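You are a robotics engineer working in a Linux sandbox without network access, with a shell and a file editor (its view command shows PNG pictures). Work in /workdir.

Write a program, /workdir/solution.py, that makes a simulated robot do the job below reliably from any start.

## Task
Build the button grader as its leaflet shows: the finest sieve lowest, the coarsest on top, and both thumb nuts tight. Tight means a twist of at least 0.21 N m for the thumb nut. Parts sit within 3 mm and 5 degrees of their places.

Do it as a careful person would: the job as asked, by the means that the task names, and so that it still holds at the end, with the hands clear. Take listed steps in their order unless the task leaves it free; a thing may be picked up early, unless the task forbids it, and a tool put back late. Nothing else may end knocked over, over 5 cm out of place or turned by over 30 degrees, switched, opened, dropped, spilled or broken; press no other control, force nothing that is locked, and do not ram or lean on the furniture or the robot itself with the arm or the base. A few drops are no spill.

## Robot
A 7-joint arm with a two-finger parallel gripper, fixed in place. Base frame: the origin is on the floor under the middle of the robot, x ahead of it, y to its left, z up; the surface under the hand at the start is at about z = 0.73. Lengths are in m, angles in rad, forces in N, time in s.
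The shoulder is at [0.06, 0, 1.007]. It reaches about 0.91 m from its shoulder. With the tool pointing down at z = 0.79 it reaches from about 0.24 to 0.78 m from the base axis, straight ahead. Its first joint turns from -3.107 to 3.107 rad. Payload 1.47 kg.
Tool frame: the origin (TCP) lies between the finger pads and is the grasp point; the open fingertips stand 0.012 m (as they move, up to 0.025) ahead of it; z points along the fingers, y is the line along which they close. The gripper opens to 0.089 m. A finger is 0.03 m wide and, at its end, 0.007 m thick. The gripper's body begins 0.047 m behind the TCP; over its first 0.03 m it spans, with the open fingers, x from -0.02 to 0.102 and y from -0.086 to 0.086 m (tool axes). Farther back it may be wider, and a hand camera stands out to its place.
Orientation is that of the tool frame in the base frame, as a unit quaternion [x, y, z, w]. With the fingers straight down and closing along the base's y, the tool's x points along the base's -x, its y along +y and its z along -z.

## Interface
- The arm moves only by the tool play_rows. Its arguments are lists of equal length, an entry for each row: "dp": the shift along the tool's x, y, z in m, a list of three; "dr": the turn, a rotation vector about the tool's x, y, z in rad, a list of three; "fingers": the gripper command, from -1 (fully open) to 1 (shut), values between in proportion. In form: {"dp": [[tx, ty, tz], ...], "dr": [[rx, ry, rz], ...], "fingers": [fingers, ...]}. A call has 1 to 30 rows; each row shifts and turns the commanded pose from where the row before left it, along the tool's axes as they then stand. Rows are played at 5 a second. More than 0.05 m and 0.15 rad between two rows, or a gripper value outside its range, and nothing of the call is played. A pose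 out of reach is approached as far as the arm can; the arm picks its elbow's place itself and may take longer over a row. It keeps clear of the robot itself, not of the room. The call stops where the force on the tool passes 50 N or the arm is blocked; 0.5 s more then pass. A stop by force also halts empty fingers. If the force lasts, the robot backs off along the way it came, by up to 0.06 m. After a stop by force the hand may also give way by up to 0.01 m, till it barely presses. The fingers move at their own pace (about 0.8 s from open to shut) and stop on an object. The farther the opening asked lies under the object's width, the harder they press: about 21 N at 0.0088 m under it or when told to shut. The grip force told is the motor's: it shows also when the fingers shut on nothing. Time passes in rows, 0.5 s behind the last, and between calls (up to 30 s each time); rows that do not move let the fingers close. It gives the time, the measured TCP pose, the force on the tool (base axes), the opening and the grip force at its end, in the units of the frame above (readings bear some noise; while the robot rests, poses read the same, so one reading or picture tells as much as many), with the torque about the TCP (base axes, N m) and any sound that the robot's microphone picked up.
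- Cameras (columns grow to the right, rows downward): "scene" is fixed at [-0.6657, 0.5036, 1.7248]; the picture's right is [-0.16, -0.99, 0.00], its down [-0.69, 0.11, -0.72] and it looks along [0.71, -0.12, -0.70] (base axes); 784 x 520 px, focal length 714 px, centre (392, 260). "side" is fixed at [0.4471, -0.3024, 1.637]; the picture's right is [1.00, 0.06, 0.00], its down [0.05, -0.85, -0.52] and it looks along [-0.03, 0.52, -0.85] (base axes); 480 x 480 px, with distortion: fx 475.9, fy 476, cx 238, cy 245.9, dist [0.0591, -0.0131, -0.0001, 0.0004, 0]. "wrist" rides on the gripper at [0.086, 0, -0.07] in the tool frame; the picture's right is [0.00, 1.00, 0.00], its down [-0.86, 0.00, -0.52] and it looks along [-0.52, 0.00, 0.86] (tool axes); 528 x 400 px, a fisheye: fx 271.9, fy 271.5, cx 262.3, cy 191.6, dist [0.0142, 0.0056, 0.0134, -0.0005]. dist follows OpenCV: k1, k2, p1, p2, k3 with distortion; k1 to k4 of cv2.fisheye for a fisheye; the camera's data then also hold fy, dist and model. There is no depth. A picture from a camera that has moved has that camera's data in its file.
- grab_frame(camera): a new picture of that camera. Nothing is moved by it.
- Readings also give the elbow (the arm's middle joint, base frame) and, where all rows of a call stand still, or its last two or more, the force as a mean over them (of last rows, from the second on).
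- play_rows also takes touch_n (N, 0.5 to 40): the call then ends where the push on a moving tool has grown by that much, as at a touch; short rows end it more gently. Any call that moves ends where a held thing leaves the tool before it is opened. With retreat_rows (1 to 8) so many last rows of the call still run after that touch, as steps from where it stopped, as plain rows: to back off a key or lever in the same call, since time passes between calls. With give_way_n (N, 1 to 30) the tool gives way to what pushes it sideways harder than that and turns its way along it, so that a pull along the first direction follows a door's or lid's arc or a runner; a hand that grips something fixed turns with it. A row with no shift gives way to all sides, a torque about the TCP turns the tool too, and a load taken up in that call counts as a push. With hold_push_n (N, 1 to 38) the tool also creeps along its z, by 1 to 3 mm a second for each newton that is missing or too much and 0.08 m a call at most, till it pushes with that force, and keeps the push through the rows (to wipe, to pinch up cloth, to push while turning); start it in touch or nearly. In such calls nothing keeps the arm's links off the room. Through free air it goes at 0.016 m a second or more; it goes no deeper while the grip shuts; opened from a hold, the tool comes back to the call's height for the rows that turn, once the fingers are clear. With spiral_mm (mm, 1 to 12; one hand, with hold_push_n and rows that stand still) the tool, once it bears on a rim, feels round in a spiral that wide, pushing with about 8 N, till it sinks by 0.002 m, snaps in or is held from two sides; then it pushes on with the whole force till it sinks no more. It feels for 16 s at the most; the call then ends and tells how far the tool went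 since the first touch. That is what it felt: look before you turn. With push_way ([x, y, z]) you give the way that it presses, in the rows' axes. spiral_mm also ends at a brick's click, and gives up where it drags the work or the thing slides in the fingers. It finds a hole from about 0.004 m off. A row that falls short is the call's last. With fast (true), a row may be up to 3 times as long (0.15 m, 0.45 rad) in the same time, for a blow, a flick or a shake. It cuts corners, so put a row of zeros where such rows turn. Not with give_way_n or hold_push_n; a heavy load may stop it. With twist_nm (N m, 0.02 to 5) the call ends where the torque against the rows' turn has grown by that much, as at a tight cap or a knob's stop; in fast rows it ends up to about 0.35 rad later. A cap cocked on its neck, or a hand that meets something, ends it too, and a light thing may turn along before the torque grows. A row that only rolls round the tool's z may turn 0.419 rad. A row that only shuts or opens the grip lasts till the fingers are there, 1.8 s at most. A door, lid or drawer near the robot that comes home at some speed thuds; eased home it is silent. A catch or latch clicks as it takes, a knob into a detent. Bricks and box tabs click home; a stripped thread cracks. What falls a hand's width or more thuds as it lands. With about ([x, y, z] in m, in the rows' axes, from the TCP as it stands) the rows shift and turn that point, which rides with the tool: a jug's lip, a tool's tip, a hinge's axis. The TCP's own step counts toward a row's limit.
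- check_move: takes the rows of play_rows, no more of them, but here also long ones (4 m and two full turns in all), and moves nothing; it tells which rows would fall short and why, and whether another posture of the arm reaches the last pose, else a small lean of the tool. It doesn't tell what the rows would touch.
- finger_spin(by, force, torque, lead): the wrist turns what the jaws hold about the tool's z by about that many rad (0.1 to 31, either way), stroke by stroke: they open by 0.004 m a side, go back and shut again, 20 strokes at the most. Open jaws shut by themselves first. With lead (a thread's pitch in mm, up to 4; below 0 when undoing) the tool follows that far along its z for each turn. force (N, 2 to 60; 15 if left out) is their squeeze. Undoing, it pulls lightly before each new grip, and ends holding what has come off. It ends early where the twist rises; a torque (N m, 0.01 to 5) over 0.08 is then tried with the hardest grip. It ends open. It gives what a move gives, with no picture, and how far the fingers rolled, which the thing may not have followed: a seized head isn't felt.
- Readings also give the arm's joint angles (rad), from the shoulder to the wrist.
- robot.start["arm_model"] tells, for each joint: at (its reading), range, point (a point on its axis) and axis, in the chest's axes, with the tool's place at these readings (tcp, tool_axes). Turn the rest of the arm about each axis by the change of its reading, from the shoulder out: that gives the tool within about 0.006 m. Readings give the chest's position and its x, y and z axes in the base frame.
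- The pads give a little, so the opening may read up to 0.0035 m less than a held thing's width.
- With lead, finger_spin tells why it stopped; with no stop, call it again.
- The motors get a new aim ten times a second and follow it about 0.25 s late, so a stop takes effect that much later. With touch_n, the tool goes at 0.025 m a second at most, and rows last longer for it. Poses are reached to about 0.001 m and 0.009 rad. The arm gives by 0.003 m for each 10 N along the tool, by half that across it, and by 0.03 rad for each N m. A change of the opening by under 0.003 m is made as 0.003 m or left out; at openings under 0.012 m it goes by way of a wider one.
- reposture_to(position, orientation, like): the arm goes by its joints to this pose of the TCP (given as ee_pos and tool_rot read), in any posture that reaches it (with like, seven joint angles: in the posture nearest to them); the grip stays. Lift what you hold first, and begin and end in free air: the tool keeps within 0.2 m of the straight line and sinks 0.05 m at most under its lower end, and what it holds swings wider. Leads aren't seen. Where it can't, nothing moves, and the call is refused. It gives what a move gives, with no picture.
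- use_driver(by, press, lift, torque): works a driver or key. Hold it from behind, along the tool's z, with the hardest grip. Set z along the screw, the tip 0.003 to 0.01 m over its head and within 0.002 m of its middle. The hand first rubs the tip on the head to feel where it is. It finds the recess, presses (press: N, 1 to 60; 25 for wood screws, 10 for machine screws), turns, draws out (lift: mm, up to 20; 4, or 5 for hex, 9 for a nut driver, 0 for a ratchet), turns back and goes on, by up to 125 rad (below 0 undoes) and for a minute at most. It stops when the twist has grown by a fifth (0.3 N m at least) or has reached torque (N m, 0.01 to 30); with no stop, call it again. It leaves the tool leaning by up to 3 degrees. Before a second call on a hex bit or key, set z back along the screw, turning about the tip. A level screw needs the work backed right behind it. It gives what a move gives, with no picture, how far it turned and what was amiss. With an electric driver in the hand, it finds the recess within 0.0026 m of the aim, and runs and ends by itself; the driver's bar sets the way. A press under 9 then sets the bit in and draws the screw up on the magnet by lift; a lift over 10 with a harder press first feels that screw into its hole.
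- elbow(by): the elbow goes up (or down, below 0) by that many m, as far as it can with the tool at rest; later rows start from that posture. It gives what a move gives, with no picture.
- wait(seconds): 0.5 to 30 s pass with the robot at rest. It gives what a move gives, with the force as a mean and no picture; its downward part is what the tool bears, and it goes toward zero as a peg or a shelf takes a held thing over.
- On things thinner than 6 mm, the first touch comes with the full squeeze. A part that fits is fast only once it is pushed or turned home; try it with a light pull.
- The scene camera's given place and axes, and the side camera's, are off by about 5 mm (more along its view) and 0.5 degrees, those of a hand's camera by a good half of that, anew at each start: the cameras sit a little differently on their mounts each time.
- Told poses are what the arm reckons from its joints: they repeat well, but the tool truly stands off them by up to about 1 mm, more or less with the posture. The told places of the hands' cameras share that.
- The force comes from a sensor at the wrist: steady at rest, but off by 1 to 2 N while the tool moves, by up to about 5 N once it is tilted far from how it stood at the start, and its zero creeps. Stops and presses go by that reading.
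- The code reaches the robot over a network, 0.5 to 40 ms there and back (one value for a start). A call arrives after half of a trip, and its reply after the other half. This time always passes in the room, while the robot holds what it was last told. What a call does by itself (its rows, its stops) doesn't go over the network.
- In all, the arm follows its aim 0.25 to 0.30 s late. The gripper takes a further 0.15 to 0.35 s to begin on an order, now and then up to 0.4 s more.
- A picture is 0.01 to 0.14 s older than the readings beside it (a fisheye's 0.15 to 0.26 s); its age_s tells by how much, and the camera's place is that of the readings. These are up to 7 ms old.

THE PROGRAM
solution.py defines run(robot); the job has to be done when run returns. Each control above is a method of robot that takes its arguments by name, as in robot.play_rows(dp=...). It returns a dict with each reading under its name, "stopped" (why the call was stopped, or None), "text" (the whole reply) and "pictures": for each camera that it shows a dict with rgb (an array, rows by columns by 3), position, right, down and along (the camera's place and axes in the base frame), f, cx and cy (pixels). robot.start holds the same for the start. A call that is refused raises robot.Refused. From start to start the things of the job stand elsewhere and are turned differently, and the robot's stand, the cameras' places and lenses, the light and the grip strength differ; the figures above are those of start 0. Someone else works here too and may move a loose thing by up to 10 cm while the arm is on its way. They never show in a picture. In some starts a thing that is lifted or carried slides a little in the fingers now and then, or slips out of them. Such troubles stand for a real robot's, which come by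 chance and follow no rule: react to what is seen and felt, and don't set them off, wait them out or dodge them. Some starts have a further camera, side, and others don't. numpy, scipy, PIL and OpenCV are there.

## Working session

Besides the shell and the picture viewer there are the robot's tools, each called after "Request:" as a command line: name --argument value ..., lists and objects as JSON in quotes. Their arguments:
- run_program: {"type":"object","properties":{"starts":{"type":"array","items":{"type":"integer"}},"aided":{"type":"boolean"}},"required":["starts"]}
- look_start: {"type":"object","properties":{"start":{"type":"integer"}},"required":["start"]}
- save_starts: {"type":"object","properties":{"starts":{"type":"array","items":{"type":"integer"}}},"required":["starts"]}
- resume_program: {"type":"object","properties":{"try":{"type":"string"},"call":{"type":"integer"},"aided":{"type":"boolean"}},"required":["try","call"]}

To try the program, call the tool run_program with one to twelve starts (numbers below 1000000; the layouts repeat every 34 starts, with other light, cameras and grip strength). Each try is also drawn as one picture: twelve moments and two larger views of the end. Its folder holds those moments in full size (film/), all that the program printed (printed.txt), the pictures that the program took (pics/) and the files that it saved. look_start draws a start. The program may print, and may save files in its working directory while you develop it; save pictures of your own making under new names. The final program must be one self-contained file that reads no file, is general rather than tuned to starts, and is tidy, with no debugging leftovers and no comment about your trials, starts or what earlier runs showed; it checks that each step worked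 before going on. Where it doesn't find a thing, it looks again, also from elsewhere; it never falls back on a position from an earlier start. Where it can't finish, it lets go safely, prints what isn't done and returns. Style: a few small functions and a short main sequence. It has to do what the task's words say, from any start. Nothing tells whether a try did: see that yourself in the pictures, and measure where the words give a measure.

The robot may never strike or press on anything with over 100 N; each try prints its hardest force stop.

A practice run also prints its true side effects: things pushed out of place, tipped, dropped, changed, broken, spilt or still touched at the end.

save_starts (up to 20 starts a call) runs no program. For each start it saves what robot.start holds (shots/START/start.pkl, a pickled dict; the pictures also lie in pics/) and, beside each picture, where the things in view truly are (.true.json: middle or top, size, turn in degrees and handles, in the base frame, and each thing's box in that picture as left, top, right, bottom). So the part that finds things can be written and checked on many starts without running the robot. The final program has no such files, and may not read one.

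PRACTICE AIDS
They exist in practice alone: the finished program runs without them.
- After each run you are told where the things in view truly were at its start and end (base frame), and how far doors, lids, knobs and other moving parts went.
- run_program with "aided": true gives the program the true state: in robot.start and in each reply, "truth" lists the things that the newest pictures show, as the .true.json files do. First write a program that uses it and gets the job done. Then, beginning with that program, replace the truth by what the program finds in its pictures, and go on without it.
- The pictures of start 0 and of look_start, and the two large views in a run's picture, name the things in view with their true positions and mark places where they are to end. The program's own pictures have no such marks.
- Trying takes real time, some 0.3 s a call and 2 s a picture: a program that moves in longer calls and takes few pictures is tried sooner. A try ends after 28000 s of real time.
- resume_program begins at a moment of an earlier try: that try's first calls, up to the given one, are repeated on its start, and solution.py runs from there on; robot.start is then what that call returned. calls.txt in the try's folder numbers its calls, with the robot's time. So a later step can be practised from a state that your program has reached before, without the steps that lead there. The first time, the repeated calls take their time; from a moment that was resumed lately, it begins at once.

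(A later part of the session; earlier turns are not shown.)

```bash
cd /workdir; ls; ls dev src; wc -l src/*.py; cat src/p1_base.py src/p2_vision.py
```

```text
dev
pics
runs
shots
solution.py
src
start0
dev:
a.png
aided1.py
all.txt
b.png
b1.py
b2.py
b3.py
build.py
c.png
c1.py
dbg.py
drop.py
e1.py
ed.py
fix0.npy
g1.py
g1b.py
g2.py
g3.py
gather.py
geo.py
joints.pkl
lab.pkl
lg.sh
lib0.py
lib1.py
light.npy
mesh.pkl
mkres.py
mont.py
probe.py
q1.py
q2.py
q3.py
q4.py
q5.py
q6.py
q7.py
q8.py
q9.py
qs.py
r1.py
r2.py
r3.py
r4.py
r5.py
r6.py
r7.py
r8.py
r9.py
res_tmp.py
s1.py
s2.py
s3.py
sc0.png
sc12.png
sc18.png
sc24.png
sc30.png
sc6.png
sets.py
stats.py
t1.py
t2.py
t3.py
t4.py
t5.py
t6.py
tv.py
tw.py
u1.py
u10.py
u11.py
u12.py
u13.py
u14.py
u15.py
u2.py
u3.py
u4.py
u5.py
u6.py
u6a.txt
u6b.txt
u7.py
u8.py
u9.py
v1.py
v2.py
v3.py
v4.py
v5.py
x1.py
x2.py
x3.py

src:
p1_base.py
p2_vision.py
p3_arm.py
p4_world.py
p5_find.py
p6_handle.py
  143 src/p1_base.py
  226 src/p2_vision.py
  179 src/p3_arm.py
  131 src/p4_world.py
  220 src/p5_find.py
  310 src/p6_handle.py
 1209 total
"""Builds the button grader: pan, sieves from fine to coarse, cover, clamp bar, collars and thumb nuts.

Things are found by matching their outlines to pictures of the wrist camera. Poses are 4 x 4 matrices in the base frame.
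"""
import contextlib
import itertools

import cv2
import numpy as np
from numpy.linalg import inv, norm
from scipy.spatial.transform import Rotation

X, Y, Z = np.eye(3)
MM, DEG = 0.001, np.pi / 180
ALONE = np.eye(4)
TABLE = 0.730
RANDOM = np.random.default_rng(0)


# ---------------------------------------------------------------- geometry

def pose(place=(0, 0, 0), turn=(0, 0, 0)):
    """One pose or many, from places and rotation vectors."""
    place, turn = np.broadcast_arrays(np.asarray(place, float), np.asarray(turn, float))
    frame = np.tile(np.eye(4), place.shape[:-1] + (1, 1))
    frame[..., :3, 3] = place
    frame[..., :3, :3] = Rotation.from_rotvec(turn.reshape(-1, 3).copy()).as_matrix().reshape(place.shape + (3,))
    return frame


def spin(angle, axis=Z):
    return pose(turn=np.multiply.outer(angle, axis))


def nudge(steps):
    return pose(steps[..., :3], steps[..., 3:6])


def at(frame):
    return frame[..., :3, 3]


def moved(frame, points):
    return points @ np.swapaxes(frame[..., :3, :3], -1, -2) + frame[..., None, :3, 3]


def grid(*axes):
    return np.stack(np.meshgrid(*axes, indexing="ij"), -1).reshape(-1, len(axes))


def wrap(angle):
    return (angle + np.pi) % (2 * np.pi) - np.pi


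def ramp(value, zero, one):
    return np.clip((value - zero) / (one - zero), 0, 1)


class Shape:
    """A rigid body of tubes (bore, radius, bottom, top, x) and boxes (half length, half width, bottom, top), in mm."""

    def __init__(self, tubes=(), boxes=()):
        self.tubes, self.boxes = np.reshape(tubes, (-1, 5)) * MM, np.reshape(boxes, (-1, 4)) * MM
        lines = []
        for bore, radius, bottom, top, x in self.tubes:
            for r, z in itertools.product([bore, radius] if bore else [radius], [bottom, top]):
                angle = np.linspace(0, 2 * np.pi, int(np.clip(r / MM * 2, 12, 40)) + 1)
                r /= np.cos(angle[1] / 2)
                lines.append(np.stack([x + r * np.cos(angle), r * np.sin(angle), z + 0 * angle], 1))
        for length, width, bottom, top in self.boxes:
            for a, b in itertools.combinations(grid([-length, length], [-width, width], [bottom, top]), 2):
                if np.count_nonzero(a != b) == 1:
                    lines.append(np.linspace(a, b, int(np.clip(norm(a - b) / (8 * MM), 2, 24)) + 1))
        self.points = np.vstack([(line[1:] + line[:-1]) / 2 for line in lines])
        self.steps = np.vstack([line[1:] - line[:-1] for line in lines])
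        flanks = []
        for _, radius, bottom, top, x in self.tubes:
            count = int(np.clip((top - bottom) / (4 * MM), 1, 12))
            step = (top - bottom) / count
            flanks += [(x, side * radius, bottom + (k + 0.5) * step, step) for k in range(count) for side in (-1, 1)]
        self.flanks = np.reshape(flanks, (-1, 4))
        self.size, self.dots = norm(self.points, axis=1).max(), np.pad(self.points, [(0, 0), (0, 1)])

    def outline(self, eyes):
        """For each eye: points on the creases and the silhouette, the edge's piece at each, and which are in sight."""
        x, radius, z, step = self.flanks.T
        dx, dy = eyes[:, :1] - x, eyes[:, 1:2]
        angle = np.arctan2(dy, dx) + np.arccos(np.clip(radius / np.hypot(dx, dy), -1, 1))
        flank = np.stack([x + radius * np.cos(angle), radius * np.sin(angle), z + 0 * angle], -1)
        points = np.concatenate([np.broadcast_to(self.points, (len(eyes),) + self.points.shape), flank], 1)
        steps = np.vstack([self.steps, np.outer(step, Z)])
        return points, steps, ~self.blocks(points, eyes[:, None])

    def blocks(self, points, eyes, skin=0.15 * MM):
        """Whether the body stands between the points and the eyes."""
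        px, py, pz = np.moveaxis(points, -1, 0).astype(np.float32)
        dx, dy, dz = np.moveaxis(eyes - points + 1e-9, -1, 0).astype(np.float32)

        def span(start, way, low, high):
            a, b = (float(low + skin) - start) / way, (float(high - skin) - start) / way
            return np.maximum(np.minimum(a, b), 0), np.maximum(a, b)

        blocked = np.zeros(dx.shape, bool)
        for bore, radius, bottom, top, x in self.tubes.tolist():
            first, last = span(pz, dz, bottom, top)
            nearest = np.clip(-((px - x) * dx + py * dy) / (dx * dx + dy * dy), first, last)
            entry, leaving, least = ((px - x + t * dx) ** 2 + (py + t * dy) ** 2 for t in (first, last, nearest))
            blocked |= (last > first) & (least < (radius - skin) ** 2) & (np.maximum(entry, leaving) > (bore + skin) ** 2)
        for length, width, bottom, top in self.boxes:
            first, last = zip(span(px, dx, -length, length), span(py, dy, -width, width), span(pz, dz, bottom, top))
            blocked |= np.min(last, 0) > np.max(first, 0)
        return blocked

    def distance(self, points):
        """From the body, with its bores filled, to the points; below zero inside."""
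        x, y, z = np.moveaxis(points, -1, 0)
        solids = [(np.hypot(x - middle, y) - radius, bottom, top) for _, radius, bottom, top, middle in self.tubes]
        solids += [(np.maximum(abs(x) - length, abs(y) - width), bottom, top) for length, width, bottom, top in self.boxes]
        gaps = [(aside, np.maximum(bottom - z, z - top)) for aside, bottom, top in solids]
        return np.min([np.where((a > 0) & (b > 0), np.hypot(a, b), np.maximum(a, b)) for a, b in gaps], 0)


# Origins: the middle of each loose part, the middle of the base's and the board's underside, the middle of the leaflet's foot.
POST = 74
RING = [(47.7, 50, -7, 14, 0), (41.6, 47.2, -14, -6, 0)]
SIEVE = Shape(RING)
PAN = Shape(RING + [(0, 46, -13, -12, 0)])
COVER = Shape([(0, 50, -7, -3.7, 0), (0, 47.2, -14, -7, 0), (0, 15.5, -3.7, 13.6, 0)])
BAR = Shape([(0, 4.4, 6.9, 7, x) for x in (-POST, POST)], [(90, 13, -7, 7)])
COLLAR = Shape([(4.6, 11, -8, 8, 0)])
NUT = Shape([(0, 14.6, -4.3, 9.2, 0), (4.4, 7.5, -10, -4.3, 0)])
BASE = Shape([(48, 53, 13.3, 20.3, 0)] + [(0, 7.5, 13.3, 171, x) for x in (-POST, POST)]
             + [(0, 4, 171, 214, x) for x in (-POST, POST)], [(95, 62.5, 0, 13.3)])
BOARD = Shape(boxes=[(420, 160, 0, 9)])
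LEAFLET = Shape(boxes=[(210, 1, 6, 306)])
REST = Shape(boxes=[(7, 22, -19, -7)])


def fingertip(opening):
    """How far the fingertips stand ahead of the TCP."""
    return np.interp(opening, [0, 0.018, 0.031, 0.044, 0.067, 0.089], [0.024, 0.025, 0.0245, 0.0234, 0.0192, 0.012])


# ---------------------------------------------------------------- vision

HUES = {"red": (2, 11, 0.4), "orange": (25, 8, 0.55), "yellow": (46, 8, 0.55), "green": (132, 22, 0.35),
        "blue": (220, 22, 0.35), "brass": (62, 34, 0.58)}  # hue, its range, least saturation


def sample(image, uv):
    flat = uv.reshape(-1, uv.shape[-2], 2).astype(np.float32)
    return cv2.remap(image, flat, None, cv2.INTER_LINEAR).reshape(uv.shape[:-1] + image.shape[2:])


class Picture:
    """A picture of the wrist camera. All share one correction of the camera's told place and one white balance."""

    correction = np.eye(4)
    balance = np.ones(3, np.float32)

    def __init__(self, data, hand, opening):
        self.lens, self.hand, self.fields = data, hand, {}
        self.rgb = cv2.GaussianBlur(data["rgb"].astype(np.float32), (0, 0), 0.6)
        axes = Rotation.from_matrix(np.column_stack([data["right"], data["down"], data["along"]]))
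        self.told = pose(data["position"], axes.as_rotvec())
        free = np.zeros(self.rgb.shape[:2], np.uint8)
        cv2.circle(free, (round(data["cx"]), round(data["cy"])), 295, 1, -1)
        free[345:] = 0
        for side, (thick, near, far) in itertools.product((-1, 1), [(7, 0, 20), (13, 17, 50), (60, 48, 90)]):
            corners = grid([-15, 15], [0, thick], [-far, -near]) * MM + [0, opening / 2, fingertip(opening)]
            uv = self.project(moved(hand, corners * [1, side, 1]))
            cv2.fillConvexPoly(free, cv2.convexHull(uv.round().astype(np.int32)), 0)
        self.free = cv2.erode(free, np.ones((7, 7)), borderValue=0).astype(np.float32)

    @property
    def camera(self):
        return self.told @ Picture.correction

    def project(self, points, frame=np.eye(4), camera=None):
        x, y, z = np.moveaxis(moved(inv(self.camera if camera is None else camera) @ frame, points), -1, 0)
        aside = np.hypot(x, y) + 1e-9
        angle = np.minimum(np.arctan2(aside, z), 1.5)
        scale = angle * np.polyval([*self.lens["dist"][::-1], 1], angle * angle) / aside
        return np.stack([self.lens["f"] * scale * x + self.lens["cx"], self.lens["fy"] * scale * y + self.lens["cy"]], -1)

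    def tint(self, colour):
        """How well each pixel fits the colour, from 0 to 1."""
        if colour not in self.fields:
            rgb = self.rgb * Picture.balance
            hue, saturation, value = np.moveaxis(cv2.cvtColor(rgb, cv2.COLOR_RGB2HSV), -1, 0)
            usual = float(np.median(rgb.min(2)[self.free > 0]))
            if colour in HUES:
                middle, spread, least = HUES[colour]
                fit = ramp(abs((hue - middle + 180) % 360 - 180), spread + 4, spread - 2) * ramp(saturation, least - 0.08, least + 0.08)
            elif colour == "white":
                fit = ramp(rgb.min(2) / usual, 1.0, 1.8) * ramp(saturation, 0.32, 0.22)
            else:
                fit = ramp(value / usual, 0.95, 0.7) * ramp(saturation, 0.4, 0.25)
            self.fields[colour] = (fit * self.free).astype(np.float32)
        return self.fields[colour]

    def edges(self, colour, blur):
        """The edges' normals as vectors of twice their angle, blurred; with a hue, only edges beside that hue."""
        if (colour, blur) not in self.fields:
            if blur:
                field = cv2.GaussianBlur(self.edges(colour, 0), (0, 0), blur) * (2.5 * blur)
            else:
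                gx, gy = (cv2.Sobel(self.rgb, -1, *order) / 8 for order in [(1, 0), (0, 1)])
                strength = np.sqrt((gx * gx + gy * gy).mean(2)) + 1e-3
                thin = cv2.Canny((gx * 8).astype(np.int16), (gy * 8).astype(np.int16), 8, 14, L2gradient=True) > 0
                weight = thin * self.free / (strength * (strength + 0.03 * float(np.median(self.rgb))))
                if colour in HUES:
                    weight *= cv2.dilate(self.tint(colour), np.ones((7, 7)))
                field = np.dstack([(gx * gx - gy * gy).mean(2), 2 * (gx * gy).mean(2)]) * weight[..., None]
            self.fields[colour, blur] = field
        return self.fields[colour, blur]

    def trace(self, shape, poses, screens=()):
        """The shape's outline at each pose: its points, their pixels and normals, and the length in sight at each."""
        points, steps, seen = shape.outline(moved(inv(poses), at(self.camera)[None])[:, 0])
        uv = self.project(points, poses)
        along = self.project(points + 0.1 * steps, poses) - uv
        length = norm(along, axis=-1) + 1e-9
        middle = at(poses).mean(0)
        sight = np.linspace(at(self.camera), middle, 30)
        cone = np.linspace(5 * MM, 5 * MM + shape.size + norm(at(poses) - middle, axis=1).max(), 30)
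        for screen, place in screens:
            if (screen.distance(moved(inv(place), sight)) < cone).any():
                seen &= ~screen.blocks(moved(inv(place) @ poses, points), at(inv(place) @ self.camera))
        return points, uv, along[..., ::-1] * [1, -1] / length[..., None], 10 * length * seen * (sample(self.free, uv) > 0.5)


def support(shape, colour, poses, pictures, blur=1.0, screens=()):
    """For each pose: the length of outline that lies on edges in the pictures, and the length in sight."""
    found = length = 0
    for picture in pictures:
        _, uv, normal, piece = picture.trace(shape, poses, screens)
        field, nx, ny = sample(picture.edges(colour, blur), uv), normal[..., 0], normal[..., 1]
        found = found + (piece * np.minimum(field[..., 0] * (nx * nx - ny * ny) + field[..., 1] * 2 * nx * ny, 1)).sum(1)
        length = length + piece.sum(1)
    return found, length


def search(shape, colour, guesses, spread, pictures, screens=(), rounds=14, coarse=4.0, offset=ALONE):
    """The place that explains the most edges, with the shape at the offset on it. Ever fewer guesses are varied ever less."""
    def scores(places, blur):
        found, length = support(shape, colour, places @ offset, pictures, blur, screens)
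        return found - 0.2 * length

    places = np.array(guesses)
    if len(places) > 300:
        score = np.concatenate([scores(batch, coarse) for batch in np.array_split(places, len(places) // 300)])
        places = places[np.argsort(-score)[:150]]
    for done in np.linspace(0, 1, rounds):
        blur = float(max(1, 2 ** round(np.log2(coarse) * (1 - 1.3 * done))))
        steps = RANDOM.normal(size=(len(places), max(200 // len(places), 6), 6)) * spread * 0.08 ** done
        steps[:, 0] = 0
        trials = places[:, None] @ nudge(steps * RANDOM.uniform(0.3, 1, steps.shape[:2] + (1,)))
        score = scores(trials.reshape(-1, 4, 4), blur).reshape(len(places), -1)
        kept = np.argsort(-score.max(1))[:max(2, int(len(places) * 0.8))]
        places = trials[kept, score.argmax(1)[kept]]
    return places[0]


def edge_offsets(picture, uv, normal, reach):
    """How far along each normal the nearest clear edge lies, and how far that is to be trusted."""
    along = np.arange(-reach - 1, reach + 1.1, 0.25)
    profile = sample(picture.rgb, uv[:, None] + normal[:, None] * along[:, None])
    slope = norm(profile[:, 6:] - profile[:, :-6], axis=2)
    before, middle, after, along = slope[:, :-2], slope[:, 1:-1], slope[:, 2:], along[4:-4]
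    peaks = middle * (middle >= before) * (middle > after)
    best = np.arange(len(uv)), np.argmax(peaks * np.exp(-2 * (along / reach) ** 2), 1)
    shift = 0.125 * (before - after)[best] / np.minimum((before - 2 * middle + after)[best], -1e-6)
    return along[best[1]] + shift, peaks[best] ** 2 / (peaks[best] ** 2 + 30 ** 2)


def polish(bodies, place, spread, pictures, screens=(), reach=2.0, calibrate=False):
    """Least squares of the outlines' distances to edges. The bodies are (shape, pose on the place) and move as one."""
    spread = np.r_[spread, np.repeat([4 * MM, 0.7 * DEG], 3) * calibrate]
    free = np.flatnonzero(spread)
    change, correction = np.zeros(12), Picture.correction
    for _ in range(6):
        tries = change + np.vstack([np.zeros(12), 1e-3 * np.diag(spread)[free]])
        places, corrections = place @ nudge(tries), correction @ nudge(tries[:, 6:])
        Picture.correction = corrections[0]
        matrix, pull = np.eye(len(free)), -change[free] / spread[free]
        for picture, (shape, offset) in itertools.product(pictures, bodies):
            others = [*screens, *((other, places[0] @ where) for other, where in bodies if where is not offset)]
            points, uv, normal, piece = (a[0] for a in picture.trace(shape, places[:1] @ offset, others))
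            seen = piece > 0.3
            if seen.any():
                miss, trust = edge_offsets(picture, uv[seen], normal[seen], reach)
                shifted = picture.project(points[seen], places[1:] @ offset, picture.told @ corrections[1:])
                slopes = ((shifted - uv[seen]) * normal[seen]).sum(2) / 1e-3
                weight = trust * np.minimum(piece[seen], 6) / 3 / (1 + (3 * miss / reach) ** 2) ** 2
                matrix, pull = matrix + slopes * weight @ slopes.T, pull + slopes @ (weight * miss)
        change[free] += np.linalg.solve(matrix, pull) * spread[free]
    return place @ nudge(change)


def blobs(colour, radii, pictures, frame, half, screens=()):
    """Places on the frame's plane where an annulus of the colour stands out from its surroundings, with their contrast."""
    cell = 2.5 * MM
    xs, ys = (np.arange(-h, h, cell) for h in half)
    points = moved(frame, grid(xs, ys, [0])).reshape(len(xs), len(ys), 3)
    total = seen = 0
    for picture in pictures:
        uv, eye = picture.project(points), at(picture.camera)
        tint, weight = sample(picture.tint(colour), uv), norm(points - eye, axis=2) ** -4
        lit = tint > 0.02
        for shape, place in screens:
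            local = moved(inv(place), points[lit])
            weight[lit] *= ~shape.blocks(local, at(inv(place) @ picture.camera)) & (shape.distance(local) > 3 * MM)
        total, seen = total + weight * tint, seen + weight * sample(picture.free, uv)
    inner, outer = radii
    span = np.arange(-round(1.7 * outer / cell) - 1, round(1.7 * outer / cell) + 2) * cell
    away = np.hypot(span, span[:, None])
    part, around = (away >= inner) & (away <= outer), (away > max(1.3 * outer, outer + 6 * MM)) & (away <= span[-1])
    sector = np.round(np.arctan2(span, span[:, None]) * 4 / np.pi) % 8
    masks = [part] + [around & (sector == k) for k in range(8)]
    inside, *beside = (cv2.filter2D(total / (seen + 1e-9), -1, mask / mask.sum()) for mask in masks)
    contrast = inside - np.sort(beside, 0)[-2:].mean(0)
    peaks = (contrast == cv2.dilate(contrast, (away <= 1.5 * outer).astype(np.uint8))) & (contrast > 0.08)
    return sorted(zip(contrast[peaks], points[peaks]), key=lambda peak: -peak[0])


def quality(shape, colour, place, pictures, screens=()):
    """The share of the outline that lies on edges."""
    found, length = support(shape, colour, place[None], pictures, 1.0, screens)
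    return found[0] / max(length[0], 40)


def mesh_turn(place, pictures):
    """By how much a sieve's wires are turned from the axes of its pose, within 45 degrees."""
    span = np.arange(-38, 38, 0.5) * MM
    points, angles, energy = grid(span, span, [-12 * MM]), np.arange(0, 180, 0.5) * DEG, 0
    for picture in pictures:
        uv = picture.project(points, place).reshape(len(span), len(span), 2)
        thin = cv2.morphologyEx(sample(picture.rgb, uv).mean(2), cv2.MORPH_TOPHAT, cv2.getStructuringElement(cv2.MORPH_ELLIPSE, (11, 11)))
        wires = (thin.clip(0, 25) - cv2.GaussianBlur(thin.clip(0, 25), (0, 0), 4)) * sample(picture.free, uv)
        seen = (norm(points[:, :2], axis=1) < 38 * MM) & ~SIEVE.blocks(points, at(inv(place) @ picture.camera))
        strips = (np.stack([np.cos(angles), np.sin(angles)], 1) @ points[seen, :2].T / 0.0007 + 60).astype(int)
        energy = energy + np.array([(np.bincount(strip, wires.ravel()[seen]) ** 2).sum() for strip in strips])
    energy = energy.reshape(2, -1).sum(0)
    return wrap(4 * angles[np.argmax(sum(np.roll(energy, shift) for shift in range(-3, 4)))]) / 4


def label_turn(place, pictures, screens):
    """The quarter turn that brings the -y axis of a sieve's pose to its white label, or None while that is unseen."""
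    def wall(middle, half):
        angle, z = grid((middle + np.linspace(-half, half, 9)) * DEG, np.linspace(0, 7, 4) * MM).T
        return np.stack([0.05 * np.sin(angle), -0.05 * np.cos(angle), z], 1)

    colourful = np.ones(4)
    for quarter, picture in itertools.product(range(4), pictures):
        side = place @ spin(quarter * np.pi / 2)
        way = at(inv(side) @ picture.camera) + 0.05 * Y
        patches = np.array([wall(0, 14), wall(np.copysign(28, way[0]), 6)])
        uv = picture.project(patches, side)
        seen = sample(picture.free, uv) > 0.5
        for shape, where in screens:
            seen &= ~shape.blocks(moved(inv(where) @ side, patches), at(inv(where) @ picture.camera))
        if -way[1] > 0.2 * norm(way) and seen.mean(1).min() > 0.7:
            rgb = sample(picture.rgb, uv) * Picture.balance + 1
            label, beside = np.median(1 - rgb.min(2) / rgb.max(2), 1)
            colourful[quarter] = min(colourful[quarter], label / beside)
    return np.argmin(colourful) * np.pi / 2 if colourful.min() < 0.58 else None
```

```bash
cd /workdir; cat src/p3_arm.py src/p4_world.py
```

```text
# ---------------------------------------------------------------- the arm

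SHOULDER = np.array([0.06, 0, 1.007])
CAMERA = np.array([0.086, 0, -0.07])


class Trouble(Exception):
    """A step didn't work, and may be tried again."""


class Lost(Exception):
    """The job can't be finished."""


def tool(yaw, lean=0.0, place=(0, 0, 0)):
    """Fingers down and the camera looking along yaw; a lean above zero lowers the camera."""
    return pose(place) @ spin(yaw) @ np.diag([-1.0, 1, -1, 1]) @ spin(lean, -Y)


def lifted(frame, height):
    return pose(np.multiply.outer(height, Z)) @ frame


def sidestep(frame, step):
    """The frame shifted along x and y, and turned round the vertical by a way measured at the studs."""
    turned = spin(step[2] / (POST * MM)) @ frame
    turned[:3, 3] = at(frame) + [*step[:2], 0]
    return turned


def tilt(frame):
    return np.arccos(np.clip(frame[..., 2, 2], -1, 1))


def bearing(places):
    return np.arctan2(places[..., 1], places[..., 0] - SHOULDER[0])


def attitude(hands):
    """The hand's lean as a level rotation vector, and its roll from the middle of the last joint's range."""
    axis = np.cross(-Z, hands[..., :3, 2])
    lean = axis / (norm(axis, axis=-1, keepdims=True) + 1e-9) * (np.pi - tilt(hands))[..., None]
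    upright = pose(turn=-lean) @ hands
    return lean, wrap(np.arctan2(upright[..., 1, 0], upright[..., 0, 0]) - bearing(at(hands)))


def reachable(hands):
    """Whether the arm gets there with its elbow up, neither stretched nor folded, and with its wrist bent downward."""
    way = hands[..., :3, 2]
    wrist = at(hands) - 0.247 * way - SHOULDER
    stretch, out = np.hypot((wrist * way).sum(-1), norm(np.cross(wrist, way), axis=-1) - 0.076), norm(wrist[..., :2], axis=-1)
    forearm = np.arccos(np.clip((0.0346 + stretch ** 2) / (0.702 * stretch), -1, 1)) - np.arctan2(wrist[..., 2], out - 0.076) + 0.22
    bend = np.arctan2(-way[..., 2], (way * wrist)[..., :2].sum(-1) / out) - forearm
    return (stretch < 0.638) & (stretch > 0.175) & (bend > 0.22) & (abs(attitude(hands)[1]) < 2.7)


def between(start, end, step):
    """Poses after start, up to end; the hand turns the way that its last joint can."""
    (lean, roll), places = attitude(np.array([start, end])), at(np.array([start, end]))
    yaw = roll + bearing(places) - np.pi
    if abs(wrap(yaw[1] - yaw[0])) < 0.3:
        yaw[1] = yaw[0] + wrap(yaw[1] - yaw[0])
    count = int(max(norm(places[1] - places[0]) / step, (abs(yaw[1] - yaw[0]) + norm(lean[1] - lean[0])) / 0.14)) + 1
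    place, lean, yaw = (np.linspace(*ends, count + 1)[1:] for ends in (places, lean, yaw))
    return pose(place, lean) @ tool(yaw)


def hand_spheres(opening):
    """Spheres (x, y, z, radius) in the tool frame that stand for the fingers, the gripper, the camera and the wrist."""
    tip, half = fingertip(opening) / MM, opening / 2 / MM
    side = [(x, half + y, tip - z, 0) for x in (-15, -7.5, 0, 7.5, 15) for y, z in [(0, 0), (7, 0), (13, 8), (0, 17), (13, 19), (13, 30)]]
    side += [(x, half + 10, tip - 50, 9) for x in (-9, 9)] + [(x, y, -50, 3) for x in (-17, 27) for y in (8, 25, 42)]
    side += [(0, half + 21, tip - 60, 10), (0, 42 + 0.7 * half, -46 - 0.3 * half, 13), (0, 45 + 0.5 * half, -75, 15),
             (5, 11, -70, 25), (5, 30, -70, 25), (0, 20, -100, 32), (-45, 8, -97, 17), (92, 6, -83, 19)]
    middle = [(0, 0, z, 44) for z in (-140, -180, -220, -260)] + [(-42, 0, -122, 26), (68, 0, -102, 11), (50, 0, -114, 11)]
    return np.vstack([side, np.multiply(side, [1, -1, 1, 1]), middle]) * MM


class Arm:
    def __init__(self, robot):
        self.robot, self.state = robot, robot.start
        self.aim, self.fingers = self.hand, -1.0

    @property
    def hand(self):
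        return pose(self.state["ee_pos"], Rotation.from_quat(self.state["tool_rot"]).as_rotvec())

    @property
    def opening(self):
        return self.state["width"]

    def call(self, control, **arguments):
        try:
            return getattr(self.robot, control)(**arguments)
        except self.robot.Refused as refusal:
            raise Trouble(f"the robot refused a move ({refusal})") from refusal

    def rows(self, poses):
        steps = inv([self.aim, *poses[:-1]]) @ poses
        turns = Rotation.from_matrix(steps[:, :3, :3]).as_rotvec()
        return {"dp": at(steps).tolist(), "dr": turns.tolist(), "fingers": [self.fingers] * len(poses)}

    def can_follow(self, poses):
        few = poses[np.unique(np.linspace(0, len(poses) - 1, 30).round().astype(int))]
        return not self.call("check_move", **self.rows(few)).get("would fall short")

    def play(self, poses, **options):
        """Follows the poses; tells whether it came to the last one."""
        for first in range(0, len(poses), 30):
            batch = np.array(poses[first:first + 30])
            self.state, self.aim = self.call("play_rows", **self.rows(batch), **options), batch[-1]
            miss = norm(at(self.hand) - at(self.aim))
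            if self.state["stopped"] or miss > 1.8 * MM:
                self.aim = self.hand
            if self.state["stopped"] or miss > 8 * MM:
                return False
        return True

    def move(self, goal, step=0.03, **options):
        return self.play([*between(self.aim, goal, step), goal], **options)

    def ease(self, goal):
        """A slow move that must not meet anything."""
        if not self.move(goal, 0.005, touch_n=6):
            raise Trouble(self.state["stopped"] or "the arm fell short")

    def trim(self, goal):
        """Small moves till the hand reads as at the goal."""
        self.ease(goal)
        for _ in range(3):
            if norm((at(self.hand) - at(goal))[:2]) > 0.5 * MM:
                self.aim = self.hand
                self.ease(goal)

    def press(self, force, rows, wiggle=0.0, **options):
        """Creeps straight down till the hand pushes with the force; with wiggle, it circles out that far and back."""
        share = np.linspace(0, 1, rows)
        steps = np.cos(np.outer(share, [20, 20, 45]) - [0, np.pi / 2, 0]) * np.interp(share, [0, 0.8, 1], [0, wiggle, 0])[:, None]
        poses = [sidestep(self.aim, step * [1, 1, 0.25]) for step in steps]
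        self.play(poses, hold_push_n=force, push_way=(-Z @ self.aim[:3, :3]).tolist(), **options)
        self.aim = self.hand

    def rub(self):
        """What pushes the hand sideways, along x and y and round the vertical (as a force at the studs)."""
        return np.r_[self.state["ft_force"][:2], self.state["moment"][2] / (POST * MM)]

    def peck(self, depth, calm):
        """Lifts a part that has caught on a stud, shifts it at random and away from what rubs, and lowers it again by touch."""
        self.play([sidestep(lifted(self.aim, 2 * MM), RANDOM.normal(size=3) * [0.4, 0.4, 0.25] * MM)] * 3)
        self.play([sidestep(self.hand, np.clip((self.rub() - calm) / 4, -0.7, 0.7) * MM)] * 2)
        self.move(lifted(self.aim, -depth - 2 * MM), 0.003, touch_n=3)

    def grip(self, opening):
        self.fingers = float(np.clip(1 - opening / 0.0444, -1, 1))
        self.play([self.aim] * 3)

    def right_elbow(self):
        """Long moves let the elbow drift sideways; this brings it back up, by steps that hardly move the hand."""
        for _ in range(3):
            joints = np.array(self.state["joint angles"])
            if joints[5] < 0:  # a wrist that has flipped over swings wide on its way back
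                self.move(lifted(self.aim, 1.15 - self.aim[2, 3]))
                joints = np.array([bearing(at(self.aim)), 0, 0, 1.8, 0, 1.4, 0])
            elif abs(joints[2]) > 0.4:
                joints[:5:2] += ([bearing(at(self.aim)), 0, 0] - joints[:5:2]) * min(1, 0.8 / abs(joints[2]))
            else:
                return
            with contextlib.suppress(Trouble):
                self.state = self.call("reposture_to", position=self.state["ee_pos"], orientation=self.state["tool_rot"], like=joints.tolist())
                self.aim = self.hand

    def spin(self, **options):
        self.state = self.call("finger_spin", **options)
        self.aim, self.fingers = self.hand, 1 - self.opening / 0.0444

    def picture(self):
        return Picture(self.call("grab_frame", camera="wrist")["pictures"]["wrist"], self.hand, self.opening)


# ---------------------------------------------------------------- the things on the table

class Thing:
    """Its seat is its place in the finished grader, in the base's axes, and it meets the grader a way (entry) above that."""

    def __init__(self, name, shape, colour=None, seat=(0, 0, 0), entry=0):
        self.name, self.shape, self.colour = name, shape, colour
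        self.seat, self.entry = pose(np.multiply(seat, MM)), entry * MM
        self.pose, self.placed, self.tries, self.not_at = None, False, 0, []
        self.keyed = False  # whether its label is to face the front

    def hope(self, place):
        """A place counts for less each time that the thing has turned out not to be there."""
        return 3.0 ** -sum(norm(place - wrong) < 0.025 for wrong in self.not_at)


def leaflet_parts():
    """The parts in the leaflet's order; the sieves go from the 10 mm mesh to the 25 mm mesh."""
    sieves = enumerate(["blue", "green", "yellow", "orange", "red"])
    return [Thing("catch pan", PAN, "white", (0, 0, 30), 7),
            *(Thing(colour + " sieve", SIEVE, colour, (0, 0, 51 + 21 * k), 7) for k, colour in sieves),
            Thing("cover", COVER, "black", (0, 0, 156), 7),
            Thing("clamp bar", BAR, None, (0, 0, 178), 43),
            *(Thing(side + " collar", COLLAR, "white", (x, 0, 193), 29) for side, x in [("right", POST), ("left", -POST)]),
            *(Thing(side + " thumb nut", NUT, "brass", (x, 0, 211), 13) for side, x in [("right", POST), ("left", -POST)])]


class Bench:
    """The arm, where the things are known to be, and what the hand holds."""

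    def __init__(self, robot):
        self.arm, self.parts = Arm(robot), leaflet_parts()
        self.base, self.board, self.leaflet = Thing("base", BASE), Thing("board", BOARD), Thing("leaflet", LEAFLET)
        self.rests = [Thing("rest", REST), Thing("rest", REST)]  # the bar waits on them
        self.held = self.grip = None  # the held part, and the hand's pose in that part's axes

    def things(self, but=()):
        everything = [self.base, self.board, self.leaflet, *self.rests, *self.parts]
        return [thing for thing in everything if thing.pose is not None and thing is not self.held and thing not in but]

    def screens(self, but=()):
        """What may hide a thing from the camera."""
        screens = [(thing.shape, thing.pose) for thing in self.things([self.board, *self.rests, *but])]
        return screens + [(self.held.shape, self.arm.hand @ inv(self.grip))] if self.held and self.held not in but else screens

    def clearance(self, frames, spheres, but=()):
        """For each frame: the least gap from its spheres to the table, the things and the bounds of the work space."""
        points = moved(frames, spheres[:, :3])
        gaps = np.minimum(points[..., 2] - TABLE, 1.45 - points[..., 2])
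        if self.board.pose is not None:
            gaps = np.minimum(gaps, 0.63 - abs(moved(inv(self.board.pose), points)[..., 0]))
        for thing in self.things(but):
            near = norm(points - at(thing.pose), axis=-1) < thing.shape.size + 0.07
            gaps[near] = np.minimum(gaps[near], thing.shape.distance(moved(inv(thing.pose), points[near])))
        return (gaps - spheres[:, 3]).min(-1)

    def load(self):
        """The spheres of the hand and of what it holds."""
        spheres = hand_spheres(self.arm.opening)
        if self.held:
            spheres = np.vstack([spheres, np.pad(moved(inv(self.grip), self.held.shape.points[::2]), [(0, 0), (0, 1)])])
        return spheres

    def ground(self, place):
        on_board = self.board.shape.distance(moved(inv(self.board.pose), (place * [1, 1, 0] + Z * TABLE)[None]))[0] < 1e-4
        return TABLE + on_board * BOARD.boxes[0, 3]


def routes(bench, start, goal):
    """Corners of ways to the goal: up, across to a via point, up or down there, across and down. Low and short ways first."""
    front = at(bench.base.pose @ pose([0, -0.13, 0]))
    inward = [SHOULDER + (at(end) - SHOULDER) * 0.8 for end in (start, goal)]
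    found = []
    for height, via, turned in itertools.product(np.arange(0.8, 1.13, 0.025), [at(goal), at(start), front, *inward], [goal, start]):
        first, second = (max(end[2, 3], height) for end in (start, goal))
        corners = np.array([start, start, turned, turned, goal, goal])
        corners[2:4, :2, 3], corners[1:5, 2, 3] = via[:2], [first, first, second, second]
        legs = norm(np.diff(at(corners), axis=0), axis=1)
        found.append((legs @ (1 + 8 * (corners[1:, 2, 3] - TABLE) * bool(bench.held)) + 0.01 * height, corners))
    return [corners for _, corners in sorted(found, key=lambda entry: entry[0])]


def plan_way(bench, goal, checks=6):
    """The rows of a free way to the goal, or None."""
    arm, spheres, tried = bench.arm, bench.load(), set()
    margin = min(9 * MM, *(bench.clearance(np.array([arm.aim, goal]), spheres) - MM))
    for corners in routes(bench, arm.aim, goal):
        key = corners.round(4).tobytes()
        if key in tried or not reachable(corners[2:]).all():
            continue
        tried.add(key)
        legs = [(a, b) for a, b in zip(corners, corners[1:]) if not np.allclose(a, b)] or [(goal, goal)]
        level = [between(a, b, 0.012) for a, b in legs if not np.allclose(a[:2], b[:2])]
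        if all((bench.clearance(leg, spheres) > 10 * MM).all() for leg in level):
            rows = np.vstack([[*between(a, b, 0.035), b] for a, b in legs])
            if (bench.clearance(rows, spheres) > margin).all():
                if arm.can_follow(rows):
                    return rows
                checks -= 1
                if not checks:
                    break
    return None


def travel(bench, goals):
    """Goes to the first of the goals that has a free way; tells which."""
    if not bench.held and bench.clearance(bench.arm.aim[None], bench.load())[0] > 45 * MM:
        bench.arm.right_elbow()
    for number, goal in enumerate(goals[:12]):
        rows = plan_way(bench, goal)
        if rows is not None:
            if not bench.arm.play(rows):
                raise Trouble(bench.arm.state["stopped"] or "the arm fell short")
            return number
    raise Trouble("no free way")


def look(bench, target, offset):
    """A picture of the target, from as near to the offset as the hand can get."""
    count = 4000
    eyes = target + offset + RANDOM.normal(size=(count, 3)) * RANDOM.uniform(0, 0.1, (count, 1))
    lean = RANDOM.uniform(-35, 25, count) * DEG
    hands = tool(RANDOM.uniform(-np.pi, np.pi, count), lean, eyes) @ pose(-CAMERA)
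    x, y, z = (moved(inv(hands), target[None])[:, 0] - CAMERA).T
    cost = norm(eyes - target - offset, axis=1) / 0.02 + abs(attitude(hands)[1] - attitude(bench.arm.aim)[1]) / 2 + abs(lean)
    good = np.flatnonzero(reachable(hands) & (abs(np.arctan2(-x, z) - 20 * DEG) < 9 * DEG) & (abs(y / z) < 0.5) & (z > 0.13))
    good = good[bench.clearance(hands[good], bench.load()) > 20 * MM]
    travel(bench, hands[good[np.argsort(cost[good])]])
    return bench.arm.picture()
```

```bash
cd /workdir; cat src/p5_find.py
```

```text
# ---------------------------------------------------------------- finding things

FLAT = np.array([15 * MM, 15 * MM, 0, 0, 0, 8 * DEG])  # how far a thing that lies flat may be off
TURNS = np.arange(24) * 15 * DEG
LEANS = {SIEVE: [10], PAN: [10], COVER: [10], COLLAR: [10, 90], NUT: [0, 35, 90, 180]}
BLOB = {SIEVE: (0.04, 0.052), PAN: (0, 0.05), COVER: (0, 0.05), COLLAR: (0, 0.011), NUT: (0, 0.015)}
CLEAR = {SIEVE: 0.25, PAN: 0.45, COVER: 0.35, BAR: 0.45, COLLAR: 0.35, NUT: 0.24, BASE: 0.35}  # least quality of a true match


def around(place, far, step, turns):
    """Poses on a level grid round the place."""
    span = np.arange(-far, far + step / 2, step)
    x, y, turn = grid(span, span, turns).T
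    return place @ pose(np.stack([x, y, 0 * x], 1), np.outer(turn, Z))


def level(place):
    """The pose, turned upright."""
    return pose(at(place), Z * np.arctan2(place[1, 0] - place[0, 1], place[0, 0] + place[1, 1]))


def find_base(bench, side):
    """Seeks the base by its edges, in two pictures of the table at that side of the robot."""
    arm, pictures = bench.arm, []
    arm.move(lifted(arm.aim, 1.1 - arm.aim[2, 3]))
    arm.play(arm.aim @ spin(np.linspace(0, -arm.state["joint angles"][6], 12)))
    arm.right_elbow()
    for yaw in side - 12 * DEG, side + 12 * DEG:
        arm.move(spin(yaw) @ tool(np.pi, -25 * DEG, [0.48, 0, 1.2]) @ pose(-CAMERA))
        pictures.append(arm.picture())
    guesses = around(spin(side) @ pose([0.55, 0, TABLE + BOARD.boxes[0, 3]]), 0.42, 0.017, TURNS[:12])
    base = search(BASE, None, guesses[abs(norm(at(guesses)[:, :2], axis=1) - 0.57) < 0.23], FLAT, pictures)
    if quality(BASE, None, base, pictures) < CLEAR[BASE]:
        raise Trouble("the base isn't to be seen")
    bench.base.pose = base if base[:3, 1] @ at(base) > 0 else base @ spin(np.pi)


def overview(bench, stray=0.0):
    """Pictures from above the left, the middle and the right of the board; stray varies the viewpoints."""
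    pictures, frame = [], bench.base.pose if bench.board.pose is None else bench.board.pose @ pose(0.05 * Y)
    for x in sorted([-0.28, 0, 0.3], key=lambda x: x * at(inv(frame) @ bench.arm.aim)[0], reverse=True):
        eye, lean = np.array([x, 0, 1.13 - frame[2, 3]]) + stray * RANDOM.uniform(-1, 1, 3) * [1, 1, 0.2], -20 * DEG - 3 * stray
        travel(bench, [frame @ tool(-np.pi / 2, lean, eye * [k, 1, 1] + (k - 1) * 0.3 * Y) @ pose(-CAMERA) for k in (1, 0.8, 0.6)])
        pictures.append(bench.arm.picture())
    return pictures


def calibrate(bench):
    """Corrects the camera's place from views all round the base, then finds the board and the leaflet."""
    base, pictures = bench.base, []
    for roll, lean in np.array([(100, -10), (50, 0), (-50, 0), (-100, -10)]) * DEG:
        hand = tool(bearing(at(base.pose)) + np.pi + roll, lean, at(base.pose) + Z * 0.09) @ pose([0.155, 0, -0.257] - CAMERA)
        inward = (SHOULDER - at(base.pose)) * [1, 1, 0]
        travel(bench, [pose(inward * share) @ hand for share in np.arange(0, 0.4, 0.06)])
        pictures.append(bench.arm.picture())
    pictures += overview(bench)
    base.pose = search(BASE, None, [base.pose], FLAT, pictures)
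    for reach in (6, 3, 2, 1.5):
        base.pose = polish([(BASE, ALONE)], base.pose, FLAT, pictures, reach=reach, calibrate=True)
    if quality(BASE, None, base.pose, pictures) < 0.45:
        raise Trouble("the views of the base don't agree")
    on_table = lifted(base.pose, TABLE - base.pose[2, 3])
    board = search(BOARD, None, around(on_table @ pose(-0.05 * Y), 0.12, 0.01, [0]), FLAT * [1, 1, 1, 1, 1, 0.3], pictures[4:])
    bench.board.pose = polish([(BOARD, ALONE)], board, FLAT, pictures)
    uv = pictures[5].project(grid(np.arange(-0.3, 0.3, 0.02), np.arange(-0.14, 0.14, 0.02), [0.009]), bench.board.pose)[None]
    grey = np.median(sample(pictures[5].rgb, uv)[0], 0)
    Picture.balance = grey.mean() / grey
    guesses = around(bench.board.pose @ pose(0.22 * Y), 0.16, 0.016, np.arange(-15, 16, 5) * DEG) @ spin(-30 * DEG, X)
    leaflet = search(LEAFLET, None, guesses, np.array([10 * MM, 10 * MM, 4 * MM, DEG, DEG, 2 * DEG]), pictures)
    bench.leaflet.pose = leaflet if quality(LEAFLET, None, leaflet, pictures) > 0.3 else None
    return pictures[4:]


def spot_bar(bench, part, last, pictures):
    """The bar mirrors the room and has no colour of its own: it is sought by its edges, near its last place or in front of
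    the base, then farther round that, then all over the board."""
    likely = bench.base.pose @ pose([0, -0.155, 0.019]) if last is None else last
    turns, spread = np.arange(0, 180, 10) * DEG, np.array([8 * MM, 8 * MM, 6 * MM, 0, 3 * DEG, 5 * DEG])
    near = around(lifted(level(likely), TABLE + 0.022 - likely[2, 3]), 0.14, 0.01, turns)
    anywhere = around(lifted(bench.board.pose, 0.022), 0.48, 0.012, turns)
    finds = [(0.28, last)]
    for odds, guesses in (1, [likely]), (0.9, near), (0.8, anywhere[abs(at(inv(bench.board.pose) @ anywhere)[:, 1]) < 0.18]):
        found = search(BAR, None, guesses, spread, pictures, bench.screens())
        if BASE.distance(moved(inv(bench.base.pose) @ found, BAR.points)).min() > -4.5 * MM:
            finds.append((odds * quality(BAR, None, found, pictures, bench.screens()) * part.hope(at(found)) ** 0.25, found))
        if finds[-1][0] > 0.37:
            break
    return max(finds, key=lambda find: find[0])[1]


def spot(bench, part, pictures):
    """The part's rough pose, or None. It is sought on the table and, as less likely, on top of the grader."""
    top = max([20 * MM] + [other.seat[2, 3] + 7 * MM for other in bench.parts if other.placed and other.shape not in (COLLAR, NUT)])
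    planes = [(1.0, bench.board.pose @ pose([0, 0.075, 0.02]), (0.58, 0.255)), (0.5, lifted(bench.base.pose, top + 0.014), (0.12, 0.09))]
    shape, screens, finds = part.shape, bench.screens(), []
    for odds, frame, half in planes:
        for contrast, place in blobs(part.colour, BLOB[shape], pictures, frame, half, screens)[:2 + len(part.not_at)]:
            found, merit = pose(place), contrast * odds * part.hope(place)
            if shape not in (COLLAR, NUT):
                found = search(shape, part.colour, [found], 1.5 * freedom(shape, 6 * MM), pictures, screens, 10)
                merit *= ramp(quality(shape, part.colour, found, pictures, screens) / CLEAR[shape], 0.5, 1.2)
            finds.append((merit, found))
    merit, found = max(finds, key=lambda find: find[0], default=(0, None))
    return found if merit else None


def survey(bench, pictures):
    """Finds the grader again, and roughly all parts that are still loose."""
    loose = [part for part in bench.parts if not part.placed]
    last = {part: part.pose for part in loose}
    for part in loose:
        part.pose = None
    find_grader(bench, pictures)
    for part in sorted(loose, key=lambda part: [SIEVE, COVER, PAN, BAR, NUT, COLLAR].index(part.shape)):
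        if part.shape is BAR:
            part.pose = spot_bar(bench, part, last[part], pictures)
            if part.pose is not None and bench.rests[0].pose is None:
                bench.rests[0].pose, bench.rests[1].pose = (part.pose @ pose(side * 0.045 * X) for side in (-1, 1))
        else:
            part.pose = spot(bench, part, pictures)


def get_bearings(bench):
    """Finds the base, the camera's true place and the parts; where that fails, it begins again from elsewhere."""
    for side in np.clip(bearing(at(bench.arm.aim)), -1, 1), *np.array([45, 0, -45, 25, -25, 75, -75]) * DEG:
        try:
            find_base(bench, side)
            return survey(bench, calibrate(bench))
        except Trouble as trouble:
            print(f"{trouble}; looking again")
            Picture.correction, bench.board.pose, bench.leaflet.pose = np.eye(4), None, None
    raise Lost("the grader's base isn't to be found")


def find_grader(bench, pictures):
    """Measures the base afresh, as it is loose; what is on it goes along."""
    base, placed = bench.base, [part for part in bench.parts if part.placed]
    on_studs = [part for part in placed if part.shape in (BAR, COLLAR)]
    screens = bench.screens([base])
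    found = search(BASE, None, [base.pose], FLAT / 4, pictures, screens, rounds=6, coarse=2.0)
    if quality(BASE, None, found, pictures, screens) < CLEAR[BASE]:
        screens = bench.screens([base, *placed])
        found = search(BASE, None, around(base.pose, 0.11, 0.01, np.arange(-30, 31, 10) * DEG), FLAT / 2, pictures, screens)
        if quality(BASE, None, found, pictures, screens) < 0.8 * CLEAR[BASE]:
            raise Trouble("the base isn't to be seen")
    for refined in False, True:
        if refined:
            bodies = [(BASE, ALONE)] + [(part.shape, part.seat) for part in on_studs]
            found = polish(bodies, found, FLAT / 4, pictures, bench.screens([base, *on_studs]))
        for part in placed:
            part.pose = found @ inv(base.pose) @ part.pose
        base.pose = found


def freedom(shape, shift):
    """How far a part may be off along and about its axes, when its outline may be off by the shift."""
    turn = min(shift / shape.size, 0.2)
    return np.array([shift, shift, shift, 0, turn, turn] if shape is BAR else [shift, shift, shift, turn, turn, 0])


def best_fit(bench, part, pictures):
    """Each way that the part may lie is fitted by itself; one that floats or sinks into something counts for less."""
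    shape, screens, found = part.shape, bench.screens([part]), part.pose

    def merit(place):
        on_edges, length = support(shape, part.colour, place[None], pictures, 1.0, screens)
        gap = bench.clearance(place[None], shape.dots, [part])
        return ((on_edges - 0.2 * length) * (1 - 0.3 * ramp(abs(gap), 2 * MM, 4 * MM)))[0]

    for shift, coarse in (6 * MM, 4.0), (3 * MM, 2.0):
        starts = [[found]] + [pose(at(found)) @ spin(TURNS[::2]) @ spin(lean * DEG, Y) for lean in LEANS.get(shape, [])]
        found = max((search(shape, part.colour, start, freedom(shape, shift), pictures, screens, 9, coarse) for start in starts), key=merit)
    return found


def measure(bench, part, pictures):
    """The part's pose from close pictures, whichever way it lies."""
    shape, screens, spread = part.shape, bench.screens([part]), freedom(part.shape, 6 * MM)
    found = polish([(shape, ALONE)], best_fit(bench, part, pictures), spread, pictures, screens)
    sunk = shape in (COLLAR, NUT) and bench.clearance(found[None], shape.dots, [part])[0] < -4.5 * MM
    if sunk or quality(shape, part.colour, found, pictures, screens) < CLEAR[shape]:
        part.not_at.append(at(part.pose))
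        raise Trouble("it isn't where it was seen")
    if shape in (COLLAR, BAR) and found[2, 2] < 0:
        found = found @ spin(np.pi, X)
    if tilt(found) < (8 if shape is NUT else 3) * DEG:
        found, standing = level(found), bench.ground(at(found)) - shape.points[:, 2].min()
        found[2, 3] = standing if abs(found[2, 3] - standing) < 3 * MM else found[2, 3]
        return polish([(shape, ALONE)], found, spread * [1, 1, 0, 0, 0, 1], pictures, screens)
    return found if shape is BAR else pose(at(found), Z * np.arctan2(found[1, 2], found[0, 2])) @ spin(tilt(found), Y)


def examine(bench, part):
    """Looks at the part from near and from several sides, and goes round a sieve till its label shows."""
    sides, far = ((55, -55, -170), 0.75) if part.shape in (COLLAR, NUT) else ((42, -42), 1)
    first = 1 if attitude(bench.arm.aim)[1] < 0 else -1
    offsets = [(bench.base.pose @ spin(first * side * DEG))[:3, :3] @ [0, -0.14 * far, 0.18 * far] for side in sides]
    pictures = [look(bench, at(part.pose), offset) for offset in offsets]
    part.pose = measure(bench, part, pictures)
    if part.shape is SIEVE:
        part.pose = part.pose @ spin(mesh_turn(part.pose, pictures))
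        unseen = sorted(part.pose @ spin(TURNS[::6]), key=lambda side: side[:3, 1] @ bench.base.pose[:3, 1])
        while (turn := label_turn(part.pose, pictures, bench.screens([part]))) is None and unseen:
            pictures.append(look(bench, at(part.pose), unseen.pop()[:3, :3] @ [0, -0.16, 0.17]))
        part.pose, part.keyed = part.pose @ spin(turn or 0.0), turn is not None and part.tries < 4


def locate(bench, part):
    """Finds the part exactly; where it isn't at its last place, the whole table is searched again from other viewpoints."""
    for attempt in range(5):
        if attempt or part.pose is None:
            survey(bench, overview(bench, 0.02 * attempt))
        if part.pose is not None:
            try:
                return examine(bench, part)
            except Trouble as trouble:
                print(f"{part.name}: {trouble}; looking again")
    raise Lost("it isn't to be found")
```

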